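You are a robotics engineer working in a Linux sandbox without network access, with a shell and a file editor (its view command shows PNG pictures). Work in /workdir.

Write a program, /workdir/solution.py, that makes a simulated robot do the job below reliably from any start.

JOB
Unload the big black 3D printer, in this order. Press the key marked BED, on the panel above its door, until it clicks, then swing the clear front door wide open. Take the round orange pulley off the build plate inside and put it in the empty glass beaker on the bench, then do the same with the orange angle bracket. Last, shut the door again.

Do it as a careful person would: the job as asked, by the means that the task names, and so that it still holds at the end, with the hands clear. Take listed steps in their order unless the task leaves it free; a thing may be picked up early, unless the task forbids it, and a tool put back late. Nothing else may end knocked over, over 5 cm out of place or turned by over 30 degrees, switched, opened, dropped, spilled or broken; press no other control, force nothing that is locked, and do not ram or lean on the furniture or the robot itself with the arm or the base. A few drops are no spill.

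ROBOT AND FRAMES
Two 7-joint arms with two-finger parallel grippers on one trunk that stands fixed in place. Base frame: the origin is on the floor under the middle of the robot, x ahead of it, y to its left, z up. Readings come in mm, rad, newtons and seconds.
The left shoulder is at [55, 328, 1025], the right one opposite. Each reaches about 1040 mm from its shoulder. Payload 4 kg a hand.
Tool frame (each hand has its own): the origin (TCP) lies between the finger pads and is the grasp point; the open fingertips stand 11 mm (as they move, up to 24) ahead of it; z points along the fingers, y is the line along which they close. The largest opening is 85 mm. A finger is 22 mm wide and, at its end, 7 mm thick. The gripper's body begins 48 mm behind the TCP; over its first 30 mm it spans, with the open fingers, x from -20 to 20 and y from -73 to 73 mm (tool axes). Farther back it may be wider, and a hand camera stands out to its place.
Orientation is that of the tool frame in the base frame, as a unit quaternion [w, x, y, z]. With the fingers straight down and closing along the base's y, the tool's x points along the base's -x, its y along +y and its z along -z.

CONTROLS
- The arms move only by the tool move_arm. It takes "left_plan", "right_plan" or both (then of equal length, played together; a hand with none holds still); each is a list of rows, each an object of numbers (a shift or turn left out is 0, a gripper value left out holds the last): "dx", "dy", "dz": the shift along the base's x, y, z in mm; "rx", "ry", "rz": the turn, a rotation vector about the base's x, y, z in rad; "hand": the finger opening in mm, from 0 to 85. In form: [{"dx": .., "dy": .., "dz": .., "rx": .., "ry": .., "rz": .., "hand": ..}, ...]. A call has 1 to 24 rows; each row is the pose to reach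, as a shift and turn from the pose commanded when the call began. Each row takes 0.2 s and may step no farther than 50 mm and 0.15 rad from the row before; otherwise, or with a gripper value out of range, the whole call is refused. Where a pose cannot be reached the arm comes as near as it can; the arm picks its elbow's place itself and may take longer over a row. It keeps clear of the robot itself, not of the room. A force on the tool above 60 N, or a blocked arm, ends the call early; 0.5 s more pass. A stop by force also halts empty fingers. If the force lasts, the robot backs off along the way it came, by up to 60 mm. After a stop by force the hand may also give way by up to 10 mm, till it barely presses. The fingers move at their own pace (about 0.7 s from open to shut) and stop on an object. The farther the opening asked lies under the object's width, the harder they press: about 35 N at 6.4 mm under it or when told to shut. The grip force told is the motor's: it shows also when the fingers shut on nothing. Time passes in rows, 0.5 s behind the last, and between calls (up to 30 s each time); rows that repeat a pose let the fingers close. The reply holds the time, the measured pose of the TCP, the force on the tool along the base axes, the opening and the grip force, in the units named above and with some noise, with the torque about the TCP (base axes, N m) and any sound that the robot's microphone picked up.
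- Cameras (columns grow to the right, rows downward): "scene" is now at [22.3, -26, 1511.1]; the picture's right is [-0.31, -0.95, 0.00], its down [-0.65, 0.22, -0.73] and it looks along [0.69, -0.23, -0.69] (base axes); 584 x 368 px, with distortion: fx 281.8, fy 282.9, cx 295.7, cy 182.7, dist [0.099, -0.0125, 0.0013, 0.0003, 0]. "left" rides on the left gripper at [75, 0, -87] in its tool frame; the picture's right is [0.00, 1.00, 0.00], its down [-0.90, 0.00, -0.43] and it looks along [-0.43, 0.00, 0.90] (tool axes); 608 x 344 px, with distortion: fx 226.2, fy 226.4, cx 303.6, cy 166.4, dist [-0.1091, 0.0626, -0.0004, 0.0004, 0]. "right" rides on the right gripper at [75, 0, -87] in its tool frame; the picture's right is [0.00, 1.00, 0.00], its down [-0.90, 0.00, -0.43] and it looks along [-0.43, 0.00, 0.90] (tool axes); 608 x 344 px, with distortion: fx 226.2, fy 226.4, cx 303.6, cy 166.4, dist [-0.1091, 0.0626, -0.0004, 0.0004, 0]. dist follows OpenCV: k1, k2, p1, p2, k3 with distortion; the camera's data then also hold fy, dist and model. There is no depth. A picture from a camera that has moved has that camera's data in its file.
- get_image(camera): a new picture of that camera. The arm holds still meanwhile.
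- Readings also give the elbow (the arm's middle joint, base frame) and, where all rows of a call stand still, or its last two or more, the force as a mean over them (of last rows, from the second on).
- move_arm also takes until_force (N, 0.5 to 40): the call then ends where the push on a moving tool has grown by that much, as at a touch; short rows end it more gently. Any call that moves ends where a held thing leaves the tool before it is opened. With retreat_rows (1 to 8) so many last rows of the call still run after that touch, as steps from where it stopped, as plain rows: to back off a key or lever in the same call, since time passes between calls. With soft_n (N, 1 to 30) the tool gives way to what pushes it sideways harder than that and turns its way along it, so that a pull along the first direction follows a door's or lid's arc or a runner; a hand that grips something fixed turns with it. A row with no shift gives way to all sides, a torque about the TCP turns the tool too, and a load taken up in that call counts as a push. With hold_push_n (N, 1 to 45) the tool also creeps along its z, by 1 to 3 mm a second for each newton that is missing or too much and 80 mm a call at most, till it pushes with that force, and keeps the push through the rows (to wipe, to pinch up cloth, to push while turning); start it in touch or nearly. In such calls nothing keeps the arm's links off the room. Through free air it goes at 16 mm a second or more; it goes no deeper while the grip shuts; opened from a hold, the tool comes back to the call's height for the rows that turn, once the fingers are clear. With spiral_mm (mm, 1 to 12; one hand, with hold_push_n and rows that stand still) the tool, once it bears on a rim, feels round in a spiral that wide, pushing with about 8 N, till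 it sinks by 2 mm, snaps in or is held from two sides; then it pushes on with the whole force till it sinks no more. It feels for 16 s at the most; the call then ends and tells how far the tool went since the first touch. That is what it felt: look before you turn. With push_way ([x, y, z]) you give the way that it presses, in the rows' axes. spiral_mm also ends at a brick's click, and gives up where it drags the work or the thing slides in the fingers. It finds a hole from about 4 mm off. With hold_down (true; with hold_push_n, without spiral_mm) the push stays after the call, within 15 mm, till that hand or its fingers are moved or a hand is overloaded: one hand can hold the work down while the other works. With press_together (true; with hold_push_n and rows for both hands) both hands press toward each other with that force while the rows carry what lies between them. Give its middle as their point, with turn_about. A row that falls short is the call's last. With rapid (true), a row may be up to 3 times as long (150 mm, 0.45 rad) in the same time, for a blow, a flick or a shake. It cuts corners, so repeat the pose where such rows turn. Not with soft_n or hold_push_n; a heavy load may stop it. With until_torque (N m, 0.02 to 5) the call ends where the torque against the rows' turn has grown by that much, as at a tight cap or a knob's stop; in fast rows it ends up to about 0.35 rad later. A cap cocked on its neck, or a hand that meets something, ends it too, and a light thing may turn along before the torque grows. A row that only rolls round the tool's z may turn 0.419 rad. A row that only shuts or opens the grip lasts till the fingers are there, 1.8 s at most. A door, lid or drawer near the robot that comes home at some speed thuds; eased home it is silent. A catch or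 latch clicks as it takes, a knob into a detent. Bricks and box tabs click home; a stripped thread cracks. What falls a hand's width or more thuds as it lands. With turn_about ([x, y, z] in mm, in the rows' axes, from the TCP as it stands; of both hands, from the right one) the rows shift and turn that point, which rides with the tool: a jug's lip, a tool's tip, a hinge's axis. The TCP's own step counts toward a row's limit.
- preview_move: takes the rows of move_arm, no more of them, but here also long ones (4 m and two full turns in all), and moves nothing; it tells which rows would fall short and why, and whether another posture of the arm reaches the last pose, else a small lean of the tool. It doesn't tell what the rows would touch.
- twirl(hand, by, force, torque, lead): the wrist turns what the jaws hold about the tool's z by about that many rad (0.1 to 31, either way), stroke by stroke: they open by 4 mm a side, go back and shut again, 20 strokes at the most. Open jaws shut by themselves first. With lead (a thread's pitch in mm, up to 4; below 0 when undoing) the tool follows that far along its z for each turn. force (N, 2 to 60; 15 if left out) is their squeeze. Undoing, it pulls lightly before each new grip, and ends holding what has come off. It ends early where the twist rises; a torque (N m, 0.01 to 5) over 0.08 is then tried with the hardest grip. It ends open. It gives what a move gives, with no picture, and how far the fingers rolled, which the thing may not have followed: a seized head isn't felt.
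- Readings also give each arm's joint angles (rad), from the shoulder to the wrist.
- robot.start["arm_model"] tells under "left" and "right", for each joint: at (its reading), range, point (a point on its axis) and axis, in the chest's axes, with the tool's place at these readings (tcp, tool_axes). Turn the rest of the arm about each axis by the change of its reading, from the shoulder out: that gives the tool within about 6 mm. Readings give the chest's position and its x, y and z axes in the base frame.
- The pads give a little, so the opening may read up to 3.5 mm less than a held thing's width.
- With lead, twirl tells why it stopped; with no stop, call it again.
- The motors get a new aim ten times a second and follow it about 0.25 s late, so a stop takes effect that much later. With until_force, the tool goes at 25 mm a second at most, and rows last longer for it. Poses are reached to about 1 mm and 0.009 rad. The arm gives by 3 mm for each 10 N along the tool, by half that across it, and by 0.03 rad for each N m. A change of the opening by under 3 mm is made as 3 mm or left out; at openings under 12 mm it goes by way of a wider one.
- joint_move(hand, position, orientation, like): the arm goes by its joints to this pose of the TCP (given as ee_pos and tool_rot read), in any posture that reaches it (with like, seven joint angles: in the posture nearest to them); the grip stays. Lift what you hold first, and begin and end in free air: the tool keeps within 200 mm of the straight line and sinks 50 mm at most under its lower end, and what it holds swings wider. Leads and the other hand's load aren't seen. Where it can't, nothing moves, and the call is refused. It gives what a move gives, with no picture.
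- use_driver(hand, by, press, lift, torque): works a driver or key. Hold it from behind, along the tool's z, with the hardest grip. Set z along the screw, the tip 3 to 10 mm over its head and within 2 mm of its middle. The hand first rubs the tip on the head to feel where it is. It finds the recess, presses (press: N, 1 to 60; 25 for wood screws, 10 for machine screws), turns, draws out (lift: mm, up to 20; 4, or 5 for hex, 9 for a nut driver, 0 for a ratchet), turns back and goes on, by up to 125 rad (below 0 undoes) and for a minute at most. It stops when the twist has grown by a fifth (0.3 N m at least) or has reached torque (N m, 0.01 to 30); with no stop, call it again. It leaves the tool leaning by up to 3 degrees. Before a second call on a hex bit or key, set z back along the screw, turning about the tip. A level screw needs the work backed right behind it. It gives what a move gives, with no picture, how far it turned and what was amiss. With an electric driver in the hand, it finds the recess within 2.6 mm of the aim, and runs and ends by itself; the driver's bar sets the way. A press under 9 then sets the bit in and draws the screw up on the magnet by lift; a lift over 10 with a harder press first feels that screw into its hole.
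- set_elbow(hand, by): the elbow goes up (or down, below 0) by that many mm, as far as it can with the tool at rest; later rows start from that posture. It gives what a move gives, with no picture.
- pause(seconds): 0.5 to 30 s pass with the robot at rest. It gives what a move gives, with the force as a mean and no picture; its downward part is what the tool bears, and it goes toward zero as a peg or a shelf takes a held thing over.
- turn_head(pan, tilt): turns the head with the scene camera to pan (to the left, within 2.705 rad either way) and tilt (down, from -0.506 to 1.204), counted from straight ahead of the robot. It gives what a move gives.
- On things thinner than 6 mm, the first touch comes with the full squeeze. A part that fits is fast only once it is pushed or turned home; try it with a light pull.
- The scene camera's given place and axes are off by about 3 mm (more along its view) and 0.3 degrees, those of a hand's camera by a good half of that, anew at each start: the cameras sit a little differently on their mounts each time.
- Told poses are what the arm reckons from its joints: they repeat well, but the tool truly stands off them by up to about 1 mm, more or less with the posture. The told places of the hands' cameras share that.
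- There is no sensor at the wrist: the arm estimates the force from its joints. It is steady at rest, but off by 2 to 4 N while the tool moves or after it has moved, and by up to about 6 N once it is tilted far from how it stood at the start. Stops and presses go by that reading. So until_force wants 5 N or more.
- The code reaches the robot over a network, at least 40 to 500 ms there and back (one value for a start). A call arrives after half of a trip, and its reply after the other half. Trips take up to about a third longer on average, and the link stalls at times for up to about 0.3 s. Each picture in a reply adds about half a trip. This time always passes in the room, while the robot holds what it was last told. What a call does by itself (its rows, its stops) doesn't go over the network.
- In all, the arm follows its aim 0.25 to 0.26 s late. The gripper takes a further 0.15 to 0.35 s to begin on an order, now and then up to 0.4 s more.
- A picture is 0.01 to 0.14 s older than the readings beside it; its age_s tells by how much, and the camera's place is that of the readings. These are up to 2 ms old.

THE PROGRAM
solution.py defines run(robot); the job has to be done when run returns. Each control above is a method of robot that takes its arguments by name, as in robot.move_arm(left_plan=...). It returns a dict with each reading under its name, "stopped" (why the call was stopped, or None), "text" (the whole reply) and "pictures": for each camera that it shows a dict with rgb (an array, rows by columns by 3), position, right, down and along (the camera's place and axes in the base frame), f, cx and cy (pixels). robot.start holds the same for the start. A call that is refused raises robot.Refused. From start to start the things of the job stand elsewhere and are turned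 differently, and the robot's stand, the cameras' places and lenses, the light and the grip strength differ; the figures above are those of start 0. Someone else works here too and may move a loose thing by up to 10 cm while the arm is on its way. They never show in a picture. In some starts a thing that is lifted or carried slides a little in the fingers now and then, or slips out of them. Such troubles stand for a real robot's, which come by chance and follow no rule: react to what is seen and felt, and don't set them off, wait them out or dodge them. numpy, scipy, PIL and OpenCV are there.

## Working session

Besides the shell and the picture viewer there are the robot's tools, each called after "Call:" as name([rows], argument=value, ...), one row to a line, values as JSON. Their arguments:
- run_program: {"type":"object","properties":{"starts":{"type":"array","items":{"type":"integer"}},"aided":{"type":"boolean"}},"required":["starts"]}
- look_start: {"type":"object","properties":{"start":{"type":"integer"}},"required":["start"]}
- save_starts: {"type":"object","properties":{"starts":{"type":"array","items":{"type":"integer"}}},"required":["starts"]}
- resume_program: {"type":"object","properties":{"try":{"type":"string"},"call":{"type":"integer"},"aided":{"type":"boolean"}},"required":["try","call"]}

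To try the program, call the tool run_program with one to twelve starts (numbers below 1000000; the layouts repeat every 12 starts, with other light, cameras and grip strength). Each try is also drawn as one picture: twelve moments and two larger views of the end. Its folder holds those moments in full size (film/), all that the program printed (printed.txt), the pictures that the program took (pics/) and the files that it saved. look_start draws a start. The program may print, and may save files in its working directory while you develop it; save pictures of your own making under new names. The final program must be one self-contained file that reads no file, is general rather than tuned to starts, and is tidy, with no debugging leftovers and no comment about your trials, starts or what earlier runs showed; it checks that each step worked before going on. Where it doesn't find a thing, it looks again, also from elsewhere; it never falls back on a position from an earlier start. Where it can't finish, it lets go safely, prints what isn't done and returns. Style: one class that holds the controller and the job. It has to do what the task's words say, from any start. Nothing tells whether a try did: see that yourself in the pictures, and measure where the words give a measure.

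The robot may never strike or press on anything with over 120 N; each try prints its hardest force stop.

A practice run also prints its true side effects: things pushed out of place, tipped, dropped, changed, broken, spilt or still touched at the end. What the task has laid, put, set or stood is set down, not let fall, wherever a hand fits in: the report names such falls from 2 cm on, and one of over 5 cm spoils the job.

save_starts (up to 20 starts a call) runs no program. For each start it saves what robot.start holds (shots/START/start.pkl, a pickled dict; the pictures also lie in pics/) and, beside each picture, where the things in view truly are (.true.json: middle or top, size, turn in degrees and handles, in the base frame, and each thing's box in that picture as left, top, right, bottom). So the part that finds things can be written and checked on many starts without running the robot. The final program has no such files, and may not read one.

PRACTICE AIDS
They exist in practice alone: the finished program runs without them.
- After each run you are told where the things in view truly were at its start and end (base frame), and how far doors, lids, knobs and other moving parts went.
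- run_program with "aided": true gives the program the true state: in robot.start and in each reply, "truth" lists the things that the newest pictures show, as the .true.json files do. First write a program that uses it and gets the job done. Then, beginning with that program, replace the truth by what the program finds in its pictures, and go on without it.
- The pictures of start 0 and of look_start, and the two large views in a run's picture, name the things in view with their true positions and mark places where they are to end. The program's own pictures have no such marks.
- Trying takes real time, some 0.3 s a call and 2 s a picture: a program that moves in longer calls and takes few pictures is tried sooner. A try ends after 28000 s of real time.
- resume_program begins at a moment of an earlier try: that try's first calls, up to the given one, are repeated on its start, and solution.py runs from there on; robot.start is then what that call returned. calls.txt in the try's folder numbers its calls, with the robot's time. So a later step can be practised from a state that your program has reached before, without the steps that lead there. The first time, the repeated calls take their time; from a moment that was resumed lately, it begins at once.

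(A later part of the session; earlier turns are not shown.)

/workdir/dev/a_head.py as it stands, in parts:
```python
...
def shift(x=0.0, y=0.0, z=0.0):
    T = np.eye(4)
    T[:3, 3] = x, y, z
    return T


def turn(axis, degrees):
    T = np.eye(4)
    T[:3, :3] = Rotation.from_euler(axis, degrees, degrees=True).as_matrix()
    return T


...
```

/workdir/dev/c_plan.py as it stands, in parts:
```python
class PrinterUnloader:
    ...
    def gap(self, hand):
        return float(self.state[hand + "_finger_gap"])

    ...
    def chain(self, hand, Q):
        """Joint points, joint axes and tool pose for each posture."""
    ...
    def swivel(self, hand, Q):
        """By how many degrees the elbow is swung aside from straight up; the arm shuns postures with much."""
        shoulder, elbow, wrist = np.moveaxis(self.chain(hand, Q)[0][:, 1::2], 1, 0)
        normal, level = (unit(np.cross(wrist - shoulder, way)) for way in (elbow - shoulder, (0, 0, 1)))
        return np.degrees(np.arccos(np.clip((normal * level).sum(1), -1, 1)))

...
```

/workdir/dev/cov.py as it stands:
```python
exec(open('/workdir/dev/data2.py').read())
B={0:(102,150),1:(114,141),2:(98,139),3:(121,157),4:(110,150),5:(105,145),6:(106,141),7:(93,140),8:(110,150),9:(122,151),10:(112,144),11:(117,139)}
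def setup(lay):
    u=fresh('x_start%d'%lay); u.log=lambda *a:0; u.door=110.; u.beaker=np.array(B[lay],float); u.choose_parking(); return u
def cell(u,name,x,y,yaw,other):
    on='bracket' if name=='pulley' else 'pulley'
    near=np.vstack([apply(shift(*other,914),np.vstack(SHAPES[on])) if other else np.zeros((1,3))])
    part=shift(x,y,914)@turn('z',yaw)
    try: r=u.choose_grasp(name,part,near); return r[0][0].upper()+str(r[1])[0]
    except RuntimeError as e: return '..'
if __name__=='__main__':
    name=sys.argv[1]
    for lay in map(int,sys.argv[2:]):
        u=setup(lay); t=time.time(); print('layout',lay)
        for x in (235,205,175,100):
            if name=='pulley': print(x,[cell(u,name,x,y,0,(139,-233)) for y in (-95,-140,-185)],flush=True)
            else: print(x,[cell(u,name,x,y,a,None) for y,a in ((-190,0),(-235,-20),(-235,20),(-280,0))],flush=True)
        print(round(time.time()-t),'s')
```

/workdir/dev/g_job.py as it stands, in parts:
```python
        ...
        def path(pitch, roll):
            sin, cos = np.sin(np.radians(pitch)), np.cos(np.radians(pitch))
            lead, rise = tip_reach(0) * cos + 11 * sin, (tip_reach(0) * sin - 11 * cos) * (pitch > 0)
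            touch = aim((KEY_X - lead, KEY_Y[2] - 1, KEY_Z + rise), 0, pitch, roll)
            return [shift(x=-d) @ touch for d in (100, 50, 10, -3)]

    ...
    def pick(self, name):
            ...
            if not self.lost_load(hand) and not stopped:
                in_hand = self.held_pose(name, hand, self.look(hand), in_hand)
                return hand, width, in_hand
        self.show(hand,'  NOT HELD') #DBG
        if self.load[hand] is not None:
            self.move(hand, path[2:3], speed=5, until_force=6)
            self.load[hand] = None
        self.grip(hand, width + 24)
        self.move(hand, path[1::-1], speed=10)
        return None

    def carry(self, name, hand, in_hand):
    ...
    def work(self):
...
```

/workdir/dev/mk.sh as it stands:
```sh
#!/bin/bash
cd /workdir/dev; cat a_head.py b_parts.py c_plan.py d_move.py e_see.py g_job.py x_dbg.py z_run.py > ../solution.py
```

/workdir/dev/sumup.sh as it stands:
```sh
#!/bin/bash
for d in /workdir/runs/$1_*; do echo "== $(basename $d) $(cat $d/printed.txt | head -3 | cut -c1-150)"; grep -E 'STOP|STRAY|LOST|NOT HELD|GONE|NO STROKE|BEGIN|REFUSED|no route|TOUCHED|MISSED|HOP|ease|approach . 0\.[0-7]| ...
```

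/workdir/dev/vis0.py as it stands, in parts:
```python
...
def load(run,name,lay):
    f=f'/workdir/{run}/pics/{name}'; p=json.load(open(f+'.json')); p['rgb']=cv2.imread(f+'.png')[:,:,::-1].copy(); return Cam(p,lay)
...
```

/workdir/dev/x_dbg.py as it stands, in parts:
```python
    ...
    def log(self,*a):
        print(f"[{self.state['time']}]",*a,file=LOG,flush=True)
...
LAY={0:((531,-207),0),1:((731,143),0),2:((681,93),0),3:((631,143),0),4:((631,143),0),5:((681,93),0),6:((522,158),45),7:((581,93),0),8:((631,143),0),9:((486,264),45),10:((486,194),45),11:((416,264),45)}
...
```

Call:
run_program(starts=[108,109,110,111,114,115,117,118,119], aided=true)

```text
start 108: the program ran to its end; ended at 399 s after 224 calls; force stops 0; side effects: none; picture: runs/021_start108/film.png
truly, at the start (base frame, mm): printer bed key middle [529.0, -367.0, 1213.0], slid to -0.0 (shut 0.0, open 2.0); printer door middle [535.0, -395.0, 1013.0], turned to 0.0 degrees (shut 0.0, open 115.0); printed pulley middle [670.0, -350.0, 924.0], turned -90.0 degrees; lab beaker middle [633.0, -57.0, 857.0], turned 9.0 degrees; printed bracket middle [670.0, -440.0, 931.0], turned -90.0 degrees; printer heat key middle [529.0, -344.0, 1213.0], slid to -0.0 (shut 0.0, open 2.0); printer model key middle [529.0, -321.0, 1213.0], slid to -0.0 (shut 0.0, open 2.0); lamp pouch middle [556.0, 448.0, 823.0], turned -48.0 degrees; fan pouch middle [620.0, 329.0, 836.0], turned -60.0 degrees; dial pouch middle [620.0, 310.0, 822.0], turned -52.0 degrees; beeper pouch middle [616.0, 403.0, 822.0], turned -30.0 degrees; build plate middle [719.0, -394.0, 918.0], turned -90.0 degrees; light sensor pouch middle [599.0, 530.0, 822.0], turned -119.0 degrees; push switch pouch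 middle [662.0, 448.0, 824.0], turned -34.0 degrees; display hand middle [663.0, 82.0, 983.0], turned -90.0 degrees
truly, at the end (base frame, mm): printer bed key middle [529.0, -367.0, 1213.0], slid to -0.0 (shut 0.0, open 2.0); printer door middle [535.0, -395.0, 1013.0], turned to -0.0 degrees (shut 0.0, open 115.0); lab beaker middle [633.0, -57.0, 857.0], turned 9.0 degrees; printed bracket middle [637.0, -56.0, 851.0], turned 155.0 degrees
truly, parts that move: printer bed key slides from 0 (shut) to 2 (open) mm: -0 at the start, -0 to 1.6 on the way, -0 at the end; printer door turns from 0 (shut) to 115 (open) degrees: 0 at the start, 0 to 109.9 on the way, -0 at the end; printer heat key slides from 0 (shut) to 2 (open) mm: -0 at the start, -0 to -0 on the way, -0 at the end; printer model key slides from 0 (shut) to 2 (open) mm: -0 at the start, -0 to -0 on the way, -0 at the end; printer lid turns from 0 (shut) to 100 (open) degrees: -0 at the start, -0 to -0 on the way, -0 at the end; printer gantry slides from -80 (shut) to 120 (open) mm: 120 at the start, 120 to 120 on the way, 120 at the end; printer start key slides from 0 (shut) to 2 (open) mm: -0 at the start, -0 to -0 on the way, -0 at the end; printer stop key slides from 0 (shut) to 2 (open) mm: -0 at the start, -0 to -0 on the way, -0 at the end

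start 109: the program ran to its end; ended at 422 s after 233 calls; force stops 0; side effects: none; picture: runs/021_start109/film.png
truly, at the start (base frame, mm): printer bed key middle [729.0, -17.0, 1213.0], slid to -0.0 (shut 0.0, open 2.0); printer door middle [735.0, -45.0, 1013.0], turned to 0.0 degrees (shut 0.0, open 115.0); printed pulley middle [870.0, 0.0, 924.0], turned -90.0 degrees; lab beaker middle [845.0, 284.0, 857.0], turned -85.0 degrees; printed bracket middle [870.0, -90.0, 931.0], turned -90.0 degrees; laminated sign middle [747.0, -560.0, 1144.0], turned -90.0 degrees; printer stop key middle [729.0, -79.0, 1213.0], slid to -0.0 (shut 0.0, open 2.0)
truly, at the end (base frame, mm): printer bed key middle [729.0, -17.0, 1213.0], slid to -0.0 (shut 0.0, open 2.0); printer door middle [735.0, -45.0, 1013.0], turned to -0.0 degrees (shut 0.0, open 115.0); lab beaker middle [845.0, 284.0, 857.0], turned -85.0 degrees; printed bracket middle [845.0, 281.0, 875.0], turned 151.0 degrees
truly, parts that move: printer bed key slides from 0 (shut) to 2 (open) mm: -0 at the start, -0 to 1.7 on the way, -0 at the end; printer door turns from 0 (shut) to 115 (open) degrees: 0 at the start, 0 to 110 on the way, -0 at the end; printer stop key slides from 0 (shut) to 2 (open) mm: -0 at the start, -0 to -0 on the way, -0 at the end; printer start key slides from 0 (shut) to 2 (open) mm: -0 at the start, -0 to -0 on the way, -0 at the end; printer heat key slides from 0 (shut) to 2 (open) mm: -0 at the start, -0 to -0 on the way, -0 at the end; printer model key slides from 0 (shut) to 2 (open) mm: -0 at the start, -0 to -0 on the way, -0 at the end; front linkage arm turns from -90 (shut) to 90 (open) degrees: -0 at the start, -0 to -0 on the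 way, -0 at the end; printer lid turns from 0 (shut) to 100 (open) degrees: -0 at the start, -0 to -0 on the way, -0 at the end

start 110: the program ran to its end; ended at 498 s after 274 calls; force stops 0; side effects: none; picture: runs/021_start110/film.png
truly, at the start (base frame, mm): printer bed key middle [679.0, -67.0, 1213.0], slid to -0.0 (shut 0.0, open 2.0); printer door middle [685.0, -95.0, 1013.0], turned to 0.0 degrees (shut 0.0, open 115.0); printed pulley middle [820.0, -50.0, 924.0], turned -90.0 degrees; lab beaker middle [779.0, 232.0, 857.0], turned -92.0 degrees; printed bracket middle [820.0, -140.0, 931.0], turned -90.0 degrees; printer stop key middle [679.0, -129.0, 1213.0], slid to -0.0 (shut 0.0, open 2.0); printer start key middle [679.0, -105.0, 1213.0], slid to -0.0 (shut 0.0, open 2.0); laminated sign middle [697.0, -610.0, 1144.0], turned -90.0 degrees; printer heat key middle [679.0, -44.0, 1213.0], slid to -0.0 (shut 0.0, open 2.0); printer model key middle [679.0, -21.0, 1213.0], slid to -0.0 (shut 0.0, open 2.0)
truly, at the end (base frame, mm): printer bed key middle [679.0, -67.0, 1213.0], slid to -0.0 (shut 0.0, open 2.0); printer door middle [685.0, -95.0, 1013.0], turned to -0.0 degrees (shut 0.0, open 115.0); lab beaker middle [779.0, 232.0, 857.0], turned -92.0 degrees; printed bracket middle [780.0, 231.0, 851.0], turned -173.0 degrees
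truly, parts that move: printer bed key slides from 0 (shut) to 2 (open) mm: -0 at the start, -0 to 1.6 on the way, -0 at the end; printer door turns from 0 (shut) to 115 (open) degrees: 0 at the start, 0 to 110.5 on the way, -0 at the end; printer stop key slides from 0 (shut) to 2 (open) mm: -0 at the start, -0 to -0 on the way, -0 at the end; printer start key slides from 0 (shut) to 2 (open) mm: -0 at the start, -0 to -0 on the way, -0 at the end; printer heat key slides from 0 (shut) to 2 (open) mm: -0 at the start, -0 to -0 on the way, -0 at the end; printer model key slides from 0 (shut) to 2 (open) mm: -0 at the start, -0 to -0 on the way, -0 at the end; printer lid turns from 0 (shut) to 100 (open) degrees: -0 at the start, -0 to -0 on the way, -0 at the end; printer gantry slides from -80 (shut) to 120 (open) mm: 120 at the start, 120 to 120 on the way, 120 at the end

start 111: the program ran to its end; ended at 529 s after 273 calls; force stops 0; side effects: none; picture: runs/021_start111/film.png
truly, at the start (base frame, mm): printer bed key middle [629.0, -17.0, 1213.0], slid to -0.0 (shut 0.0, open 2.0); printer door middle [635.0, -45.0, 1013.0], turned to 0.0 degrees (shut 0.0, open 115.0); printed pulley middle [770.0, 0.0, 924.0], turned -90.0 degrees; lab beaker middle [752.0, 300.0, 857.0], turned -171.0 degrees; printed bracket middle [770.0, -90.0, 931.0], turned -90.0 degrees; laminated sign middle [647.0, -560.0, 1144.0], turned -90.0 degrees; printer stop key middle [629.0, -79.0, 1213.0], slid to -0.0 (shut 0.0, open 2.0); printer start key middle [629.0, -55.0, 1213.0], slid to -0.0 (shut 0.0, open 2.0); card linkage middle [673.0, -529.0, 1271.0], turned -90.0 degrees; printer model key middle [629.0, 29.0, 1213.0], slid to -0.0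 (shut 0.0, open 2.0); printer heat key middle [629.0, 6.0, 1213.0], slid to -0.0 (shut 0.0, open 2.0); display hand lead middle [670.0, 340.0, 805.0]
truly, at the end (base frame, mm): printer bed key middle [629.0, -17.0, 1213.0], slid to -0.0 (shut 0.0, open 2.0); printer door middle [635.0, -45.0, 1013.0], turned to 0.0 degrees (shut 0.0, open 115.0); lab beaker middle [752.0, 300.0, 857.0], turned -171.0 degrees; printed bracket middle [752.0, 301.0, 851.0], turned -150.0 degrees
truly, parts that move: printer bed key slides from 0 (shut) to 2 (open) mm: -0 at the start, -0 to 1.6 on the way, -0 at the end; printer door turns from 0 (shut) to 115 (open) degrees: 0 at the start, 0 to 110.5 on the way, 0 at the end; printer stop key slides from 0 (shut) to 2 (open) mm: -0 at the start, -0 to -0 on the way, -0 at the end; printer start key slides from 0 (shut) to 2 (open) mm: -0 at the start, -0 to -0 on the way, -0 at the end; printer model key slides from 0 (shut) to 2 (open) mm: -0 at the start, -0 to -0 on the way, -0 at the end; printer heat key slides from 0 (shut) to 2 (open) mm: -0 at the start, -0 to -0 on the way, -0 at the end; printer lid turns from 0 (shut) to 100 (open) degrees: -0 at the start, -0 to -0 on the way, -0 at the end; printer gantry slides from -80 (shut) to 120 (open) mm: 120 at the start, 120 to 120 on the way, 120 at the end

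start 114: the program ran to its end; ended at 475 s after 264 calls; force stops 0; side effects: none; picture: runs/021_start114/film.png
truly, at the start (base frame, mm): printer bed key middle [633.0, 44.0, 1213.0], slid to -0.0 (shut 0.0, open 2.0); printer door middle [658.0, 28.0, 1013.0], turned to 0.0 degrees (shut 0.0, open 115.0); printed pulley middle [721.0, 156.0, 924.0], turned -45.0 degrees; lab beaker middle [497.0, 333.0, 857.0], turned 34.0 degrees; printed bracket middle [785.0, 92.0, 931.0], turned -45.0 degrees; display hand middle [411.0, 456.0, 983.0], turned -45.0 degrees; display hand lead middle [410.0, 326.0, 805.0]; printer model key middle [601.0, 76.0, 1213.0], slid to -0.0 (shut 0.0, open 2.0); tied lead hank middle [544.0, 453.0, 824.0], turned 15.0 degrees; printer heat key middle [617.0, 60.0, 1213.0], slid to -0.0 (shut 0.0, open 2.0); light string reel middle [332.0, 576.0, 831.0], turned -45.0 degrees; dial pouch middle [219.0, 586.0, 822.0], turned -7.0 degrees; fan pouch middle [206.0, 600.0, 836.0], turned -15.0 degrees; printer start key middle [660.0, 17.0, 1213.0], slid to -0.0 (shut 0.0, open 2.0); tied lead hank middle [553.0, 588.0, 824.0], turned -45.0 degrees
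truly, at the end (base frame, mm): printer bed key middle [633.0, 44.0, 1213.0], slid to -0.0 (shut 0.0, open 2.0); printer door middle [658.0, 28.0, 1013.0], turned to 0.0 degrees (shut 0.0, open 115.0); lab beaker middle [497.0, 333.0, 857.0], turned 34.0 degrees; printed bracket middle [499.0, 334.0, 875.0], turned -102.0 degrees; lamp pouch middle [76.0, 639.0, 823.0], turned -3.0 degrees; light sensor pouch middle [49.0, 728.0, 822.0], turned -74.0 degrees
truly, parts that move: printer bed key slides from 0 (shut) to 2 (open) mm: -0 at the start, -0 to 1.6 on the way, -0 at the end; printer door turns from 0 (shut) to 115 (open) degrees: 0 at the start, 0 to 110 on the way, 0 at the end; printer model key slides from 0 (shut) to 2 (open) mm: -0 at the start, -0 to -0 on the way, -0 at the end; printer heat key slides from 0 (shut) to 2 (open) mm: -0 at the start, -0 to -0 on the way, -0 at the end; printer start key slides from 0 (shut) to 2 (open) mm: -0 at the start, -0 to -0 on the way, -0 at the end; printer stop key slides from 0 (shut) to 2 (open) mm: -0 at the start, -0 to -0 on the way, -0 at the end; printer lid turns from 0 (shut) to 100 (open) degrees: -0 at the start, -0 to -0 on the way, -0 at the end; printer gantry slides from -80 (shut) to 120 (open) mm: 120 at the start, 120 to 120 on the way, 120 at the end

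start 115: the program ran to its end; ended at 558 s after 276 calls; force stops 0; side effects: none; picture: runs/021_start115/film.png
truly, at the start (base frame, mm): printer bed key middle [579.0, -67.0, 1213.0], slid to -0.0 (shut 0.0, open 2.0); printer door middle [585.0, -95.0, 1013.0], turned to 0.0 degrees (shut 0.0, open 115.0); printed pulley middle [720.0, -50.0, 924.0], turned -90.0 degrees; lab beaker middle [674.0, 233.0, 857.0], turned 82.0 degrees; printed bracket middle [720.0, -140.0, 931.0], turned -90.0 degrees; printer stop key middle [579.0, -129.0, 1213.0], slid to -0.0 (shut 0.0, open 2.0); printer start key middle [579.0, -105.0, 1213.0], slid to -0.0 (shut 0.0, open 2.0); laminated sign middle [597.0, -610.0, 1144.0], turned -90.0 degrees; printer heat key middle [579.0, -44.0, 1213.0], slid to -0.0 (shut 0.0, open 2.0); printer model key middle [579.0, -21.0, 1213.0], slid to -0.0 (shut 0.0, open 2.0); display hand middle [713.0, 382.0, 983.0], turned -90.0 degrees; display hand lead middle [620.0, 290.0, 805.0]
truly, at the end (base frame, mm): printer bed key middle [579.0, -67.0, 1213.0], slid to -0.0 (shut 0.0, open 2.0); printer door middle [585.0, -95.0, 1013.0], turned to -0.0 degrees (shut 0.0, open 115.0); lab beaker middle [674.0, 233.0, 857.0], turned 82.0 degrees; printed bracket middle [674.0, 233.0, 851.0], turned -178.0 degrees
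truly, parts that move: printer bed key slides from 0 (shut) to 2 (open) mm: -0 at the start, -0 to 1.7 on the way, -0 at the end; printer door turns from 0 (shut) to 115 (open) degrees: 0 at the start, 0 to 110.1 on the way, -0 at the end; printer stop key slides from 0 (shut) to 2 (open) mm: -0 at the start, -0 to -0 on the way, -0 at the end; printer start key slides from 0 (shut) to 2 (open) mm: -0 at the start, -0 to -0 on the way, -0 at the end; printer heat key slides from 0 (shut) to 2 (open) mm: -0 at the start, -0 to -0 on the way, -0 at the end; printer model key slides from 0 (shut) to 2 (open) mm: -0 at the start, -0 to -0 on the way, -0 at the end; printer lid turns from 0 (shut) to 100 (open) degrees: -0 at the start, -0 to -0 on the way, -0 at the end; printer gantry slides from -80 (shut) to 120 (open) mm: 120 at the start, 120 to 120 on the way, 120 at the end

start 117: the program ran to its end; ended at 439 s after 234 calls; force stops 0; side effects: none; picture: runs/021_start117/film.png
truly, at the start (base frame, mm): printer bed key middle [598.0, 150.0, 1213.0], slid to -0.0 (shut 0.0, open 2.0); printer door middle [623.0, 134.0, 1013.0], turned to 0.0 degrees (shut 0.0, open 115.0); printed pulley middle [686.0, 262.0, 924.0], turned -45.0 degrees; lab beaker middle [465.0, 457.0, 857.0], turned -39.0 degrees; printed bracket middle [750.0, 198.0, 931.0], turned -45.0 degrees; printer model key middle [566.0, 182.0, 1213.0], slid to -0.0 (shut 0.0, open 2.0); printer heat key middle [582.0, 166.0, 1213.0], slid to -0.0 (shut 0.0, open 2.0); display hand middle [375.0, 562.0, 983.0], turned -45.0 degrees; display hand lead middle [375.0, 432.0, 805.0]; printer start key middle [625.0, 123.0, 1213.0], slid to -0.0 (shut 0.0, open 2.0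); printer stop key middle [642.0, 106.0, 1213.0], slid to -0.0 (shut 0.0, open 2.0); tied lead hank middle [509.0, 559.0, 824.0], turned 15.0 degrees; build plate middle [751.0, 265.0, 918.0], turned -45.0 degrees
truly, at the end (base frame, mm): printer bed key middle [598.0, 150.0, 1213.0], slid to -0.0 (shut 0.0, open 2.0); printer door middle [623.0, 134.0, 1013.0], turned to 0.0 degrees (shut 0.0, open 115.0); printed pulley middle [464.0, 455.0, 824.0], turned -23.0 degrees; lab beaker middle [465.0, 457.0, 857.0], turned -39.0 degrees; printed bracket middle [468.0, 456.0, 851.0], turned -86.0 degrees
truly, parts that move: printer bed key slides from 0 (shut) to 2 (open) mm: -0 at the start, -0 to 1.7 on the way, -0 at the end; printer door turns from 0 (shut) to 115 (open) degrees: 0 at the start, 0 to 109.9 on the way, 0 at the end; printer model key slides from 0 (shut) to 2 (open) mm: -0 at the start, -0 to -0 on the way, -0 at the end; printer heat key slides from 0 (shut) to 2 (open) mm: -0 at the start, -0 to -0 on the way, -0 at the end; printer start key slides from 0 (shut) to 2 (open) mm: -0 at the start, -0 to -0 on the way, -0 at the end; printer stop key slides from 0 (shut) to 2 (open) mm: -0 at the start, -0 to -0 on the way, -0 at the end; printer lid turns from 0 (shut) to 100 (open) degrees: -0 at the start, -0 to -0 on the way, -0 at the end; printer gantry slides from -80 (shut) to 120 (open) mm: 120 at the start, 120 to 120 on the way, 120 at the end

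start 118: the program ran to its end; ended at 467 s after 234 calls; force stops 0; side effects: none; picture: runs/021_start118/film.png
truly, at the start (base frame, mm): printer bed key middle [598.0, 79.0, 1213.0], slid to -0.0 (shut 0.0, open 2.0); printer door middle [623.0, 64.0, 1013.0], turned to 0.0 degrees (shut 0.0, open 115.0); printed pulley middle [686.0, 191.0, 924.0], turned -45.0 degrees; lab beaker middle [463.0, 375.0, 857.0], turned 81.0 degrees; printed bracket middle [750.0, 127.0, 931.0], turned -45.0 degrees; display hand middle [375.0, 492.0, 983.0], turned -45.0 degrees; printer model key middle [566.0, 112.0, 1213.0], slid to -0.0 (shut 0.0, open 2.0); display hand lead middle [375.0, 361.0, 805.0]; printer heat key middle [582.0, 95.0, 1213.0], slid to -0.0 (shut 0.0, open 2.0); tied lead hank middle [509.0, 488.0, 824.0], turned 15.0 degrees; printer start key middle [625.0, 52.0, 1213.0], slid to -0.0 (shut 0.0, open 2.0); printer stop key middle [642.0, 35.0, 1213.0], slid to -0.0 (shut 0.0, open 2.0); light string reel middle [297.0, 611.0, 831.0], turned -45.0 degrees; tied lead hank middle [518.0, 624.0, 824.0], turned -45.0 degrees
truly, at the end (base frame, mm): printer bed key middle [598.0, 79.0, 1213.0], slid to -0.0 (shut 0.0, open 2.0); printer door middle [623.0, 64.0, 1013.0], turned to -0.0 degrees (shut 0.0, open 115.0); printed pulley middle [471.0, 374.0, 824.0], turned -17.0 degrees; lab beaker middle [463.0, 375.0, 857.0], turned 81.0 degrees; printed bracket middle [464.0, 377.0, 851.0], turned -73.0 degrees; fan pouch middle [171.0, 636.0, 836.0], turned -15.0 degrees; lamp pouch middle [41.0, 675.0, 823.0], turned -3.0 degrees; beeper pouch middle [116.0, 685.0, 822.0], turned 15.0 degrees; push switch pouch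 middle [116.0, 750.0, 824.0], turned 11.0 degrees; dial pouch middle [184.0, 622.0, 822.0], turned -7.0 degrees; light sensor pouch middle [14.0, 763.0, 822.0], turned -74.0 degrees; timer pouch middle [233.0, 748.0, 836.0], turned -3.0 degrees; motor pack box middle [134.0, 907.0, 880.0], turned -6.0 degrees; servo pouch middle [225.0, 762.0, 822.0], turned -15.0 degrees; light string reel middle [297.0, 611.0, 831.0], turned -45.0 degrees; tilt sensor pouch middle [130.0, 866.0, 822.0], turned 3.0 degrees
truly, parts that move: printer bed key slides from 0 (shut) to 2 (open) mm: -0 at the start, -0 to 1.7 on the way, -0 at the end; printer door turns from 0 (shut) to 115 (open) degrees: 0 at the start, 0 to 110.3 on the way, -0 at the end; printer model key slides from 0 (shut) to 2 (open) mm: -0 at the start, -0 to -0 on the way, -0 at the end; printer heat key slides from 0 (shut) to 2 (open) mm: -0 at the start, -0 to -0 on the way, -0 at the end; printer start key slides from 0 (shut) to 2 (open) mm: -0 at the start, -0 to -0 on the way, -0 at the end; printer stop key slides from 0 (shut) to 2 (open) mm: -0 at the start, -0 to -0 on the way, -0 at the end; printer lid turns from 0 (shut) to 100 (open) degrees: -0 at the start, -0 to -0 on the way, -0 at the end; printer gantry slides from -80 (shut) to 120 (open) mm: 120 at the start, 120 to 120 on the way, 120 at the end

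start 119: the program ran to its end; ended at 441 s after 224 calls; force stops 0; side effects: none; picture: runs/021_start119/film.png
truly, at the start (base frame, mm): printer bed key middle [527.0, 150.0, 1213.0], slid to -0.0 (shut 0.0, open 2.0); printer door middle [552.0, 134.0, 1013.0], turned to 0.0 degrees (shut 0.0, open 115.0); printed pulley middle [615.0, 262.0, 924.0], turned -45.0 degrees; lab beaker middle [400.0, 445.0, 857.0], turned 62.0 degrees; printed bracket middle [679.0, 198.0, 931.0], turned -45.0 degrees; display hand middle [305.0, 562.0, 983.0], turned -45.0 degrees; printer model key middle [495.0, 182.0, 1213.0], slid to -0.0 (shut 0.0, open 2.0); display hand lead middle [304.0, 432.0, 805.0]; printer heat key middle [511.0, 166.0, 1213.0], slid to -0.0 (shut 0.0, open 2.0); tied lead hank middle [438.0, 559.0, 824.0], turned 15.0 degrees; printer start key middle [554.0, 123.0, 1213.0], slid to -0.0 (shut 0.0, open 2.0); light string reel middle [226.0, 682.0, 831.0], turned -45.0 degrees; printer stop key middle [571.0, 106.0, 1213.0], slid to -0.0 (shut 0.0, open 2.0); tied lead hank middle [447.0, 694.0, 824.0], turned -45.0 degrees; build plate middle [681.0, 265.0, 918.0], turned -45.0 degrees; three-d printer middle [741.0, 319.0, 1060.0], turned -45.0 degrees
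truly, at the end (base frame, mm): printer bed key middle [527.0, 150.0, 1213.0], slid to -0.0 (shut 0.0, open 2.0); printer door middle [552.0, 134.0, 1013.0], turned to 0.0 degrees (shut 0.0, open 115.0); printed pulley middle [405.0, 448.0, 824.0], turned -32.0 degrees; lab beaker middle [400.0, 445.0, 857.0], turned 62.0 degrees; printed bracket middle [404.0, 445.0, 851.0], turned -96.0 degrees; fan pouch middle [100.0, 706.0, 836.0], turned -15.0 degrees; dial pouch middle [113.0, 693.0, 822.0], turned -7.0 degrees; display hand middle [305.0, 562.0, 983.0], turned -45.0 degrees; beeper pouch middle [45.0, 756.0, 822.0], turned 15.0 degrees; light string reel middle [226.0, 682.0, 831.0], turned -45.0 degrees; lamp pouch middle [-30.0, 745.0, 823.0], turned -3.0 degrees; push switch pouch middle [46.0, 820.0, 824.0], turned 11.0 degrees; light sensor pouch middle [-57.0, 834.0, 822.0], turned -74.0 degrees; motor pack box middle [63.0, 978.0, 880.0], turned -6.0 degrees; tied lead hank middle [324.0, 808.0, 829.0], turned -15.0 degrees; tilt sensor pouch middle [60.0, 937.0, 822.0], turned 3.0 degrees
truly, parts that move: printer bed key slides from 0 (shut) to 2 (open) mm: -0 at the start, -0 to 1.7 on the way, -0 at the end; printer door turns from 0 (shut) to 115 (open) degrees: 0 at the start, 0 to 109.8 on the way, 0 at the end; printer model key slides from 0 (shut) to 2 (open) mm: -0 at the start, -0 to -0 on the way, -0 at the end; printer heat key slides from 0 (shut) to 2 (open) mm: -0 at the start, -0 to -0 on the way, -0 at the end; printer start key slides from 0 (shut) to 2 (open) mm: -0 at the start, -0 to -0 on the way, -0 at the end; printer stop key slides from 0 (shut) to 2 (open) mm: -0 at the start, -0 to -0 on the way, -0 at the end; printer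 lid turns from 0 (shut) to 100 (open) degrees: -0 at the start, -0 to -0 on the way, -0 at the end; printer gantry slides from -80 (shut) to 120 (open) mm: 120 at the start, 120 to 120 on the way, 120 at the end
```

```bash
cd /workdir/dev; ./sumup.sh 021; cat > t29.py <<'E'
__name__='x'; exec(open('/workdir/dev/cov.py').read())
u=setup(1); R=[]
for f in glob.glob(f'../runs/{sys.argv[1]}_*/hops.txt'):
    for l in open(f):
        h,*v=l.split(); v=np.array(v,float); P=u.chain(h,v.reshape(2,7))[0]
        R.append((u.swivel(h,v[:7])[0],np.linalg.norm(P[0,3]-P[1,3]),np.abs(v[:7]-v[7:]).max()))
R=np.array(R); print(len(R))
for a in range(0,80,15):
    k=(R[:,0]>=a)&(R[:,0]<a+15)
    if k.any(): print(a,k.sum(),np.percentile(R[k,1],[50,95,100]).round(),R[k,2].max().round(2))
E
python t29.py 021
```

```text
== 021_start108 
0 868 713 471 'd pulley': ([109, 148, 824], 0), 'b beaker': ([103, 151, 857], 0), ' bracket': ([107, 152, 851], 0)}
== 021_start109 
[350.9] in hand 0.79 [-1.49 -0.2 0.55] [ 0.6 1.6 -0.4] 4.9 err [ 1.9 1.6 -1.2] tilt 70/71
797 0 1556 1322 'd pulley': ([102, 147, 836], 90), 'b beaker': ([112, 141, 857], 0), ' bracket': ([112, 138, 875], 10)}
== 021_start110 
6 525 1009 839 'd pulley': ([92, 138, 824], 180), 'b beaker': ([98, 139, 857], 0), ' bracket': ([99, 138, 851], 0)}
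== 021_start111 
1994 64 804 743 'd pulley': ([117, 151, 824], 0), 'b beaker': ([120, 156, 857], 0), ' bracket': ([120, 157, 851], 0)}
== 021_start114 
1 643 175 785 'd pulley': ([101, 141, 836], 90), 'b beaker': ([104, 143, 857], 0), ' bracket': ([106, 142, 875], 8)}
== 021_start115 
0 1218 1048 880 'd pulley': ([88, 140, 824], 0), 'b beaker': ([94, 140, 857], 0), ' bracket': ([94, 140, 851], 0)}
== 021_start117 
2 1249 63 383 'd pulley': ([118, 151, 824], 0), 'b beaker': ([120, 152, 857], 0), ' bracket': ([122, 149, 851], 0)}
== 021_start118 
[85.0] STRAYED right -5.6330214134243874 3.6465344256726553
[86.9] STRAYED right -1.8397801243387448 2.5012522235215897
115 1310 102 428 'd pulley': ([116, 139, 824], 0), 'b beaker': ([111, 146, 857], 0), ' bracket': ([113, 146, 851], 0)}
== 021_start119 
[74.3] ease 26.666666666666668 6.456336695588248
566 1388 330 332 'd pulley': ([122, 139, 824], 0), 'b beaker': ([117, 140, 857], 0), ' bracket': ([119, 138, 851], 0)}
1017
0 570 [ 2.  7. 17.] 0.22
15 267 [ 4. 16. 24.] 0.25
30 143 [ 5. 17. 28.] 0.19
45 35 [ 5. 18. 23.] 0.07
60 2 [2. 2. 2.] 0.01
```

```bash
cd /workdir/dev; python - <<'E'
def sub(f,a,b):
    s=open(f).read(); assert s.count(a)==1,(f,a,s.count(a)); open(f,'w').write(s.replace(a,b))
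sub('g_job.py','''        self.move(hand, path[1::-1], speed=10)
        return None
''','''        self.move(hand, path[:1], speed=10)
        return None
''')
E
cat > y4.py <<'E'

FAULTS={0:['pulley5','bracket3'],1:['beaker',(-20,70),'bracket5'],2:['pulleyB'],3:['bracketB'],9:['bracket4','beaker',(12,-14)],11:['pulley4','bracket5'],6:['pulleyA','bracketA'],7:['bracket4','beaker',(7,5)],10:['pulley5','bracketB']}
class Faulty(PrinterUnloader):
    name=None
    def find_printer(s):
        super().find_printer()
        s.lay=min(FAULTS,key=lambda k:np.abs(np.linalg.inv(shift(*LAY[k][0])@turn('z',LAY[k][1]))@s.to_base-np.eye(4)).sum()); s.f=list(FAULTS[s.lay])
    def due(s,t):
        if t in s.f: s.f.remove(t); s.log('FAULT',t); return True
    def drop(s,h,gap):
        super().move(h,[],gap=gap+20,rest=4); super().move(h,[],gap=0,rest=4); return 'left the tool'
    def unload(s,n): s.name=n; super().unload(n)
    def place(s,*a):
        if s.due('beaker'): s.beaker=s.beaker+[x for x in s.f if type(x)==tuple][0]
        s.k=0; return super().place(*a)
    def move(s,h,poses,*a,**o):
        if s.load[h] is not None:
            if len(poses)==3 and not o.get('until_force'):
                for k in (3,4,5):
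                    if s.due(s.name+str(k)): super().move(h,poses[:k-2],*a,**o); return s.drop(h,s.gap(h))
            if o.get('until_force')==7:
                s.k+=1
                if s.k==1 and s.due(s.name+'B') or s.k==2 and s.due(s.name+'A'): super().move(h,poses,*a,**o); return s.drop(h,s.gap(h))
        return super().move(h,poses,*a,**o)
def run(robot): Faulty(robot).work()
E
cat > mkf.sh <<'E'
#!/bin/bash
cd /workdir/dev; cat a_head.py b_parts.py c_plan.py d_move.py e_see.py g_job.py x_dbg.py y4.py > ../solution.py
E
chmod +x mkf.sh; ./mkf.sh
```

```text
(no output)
```

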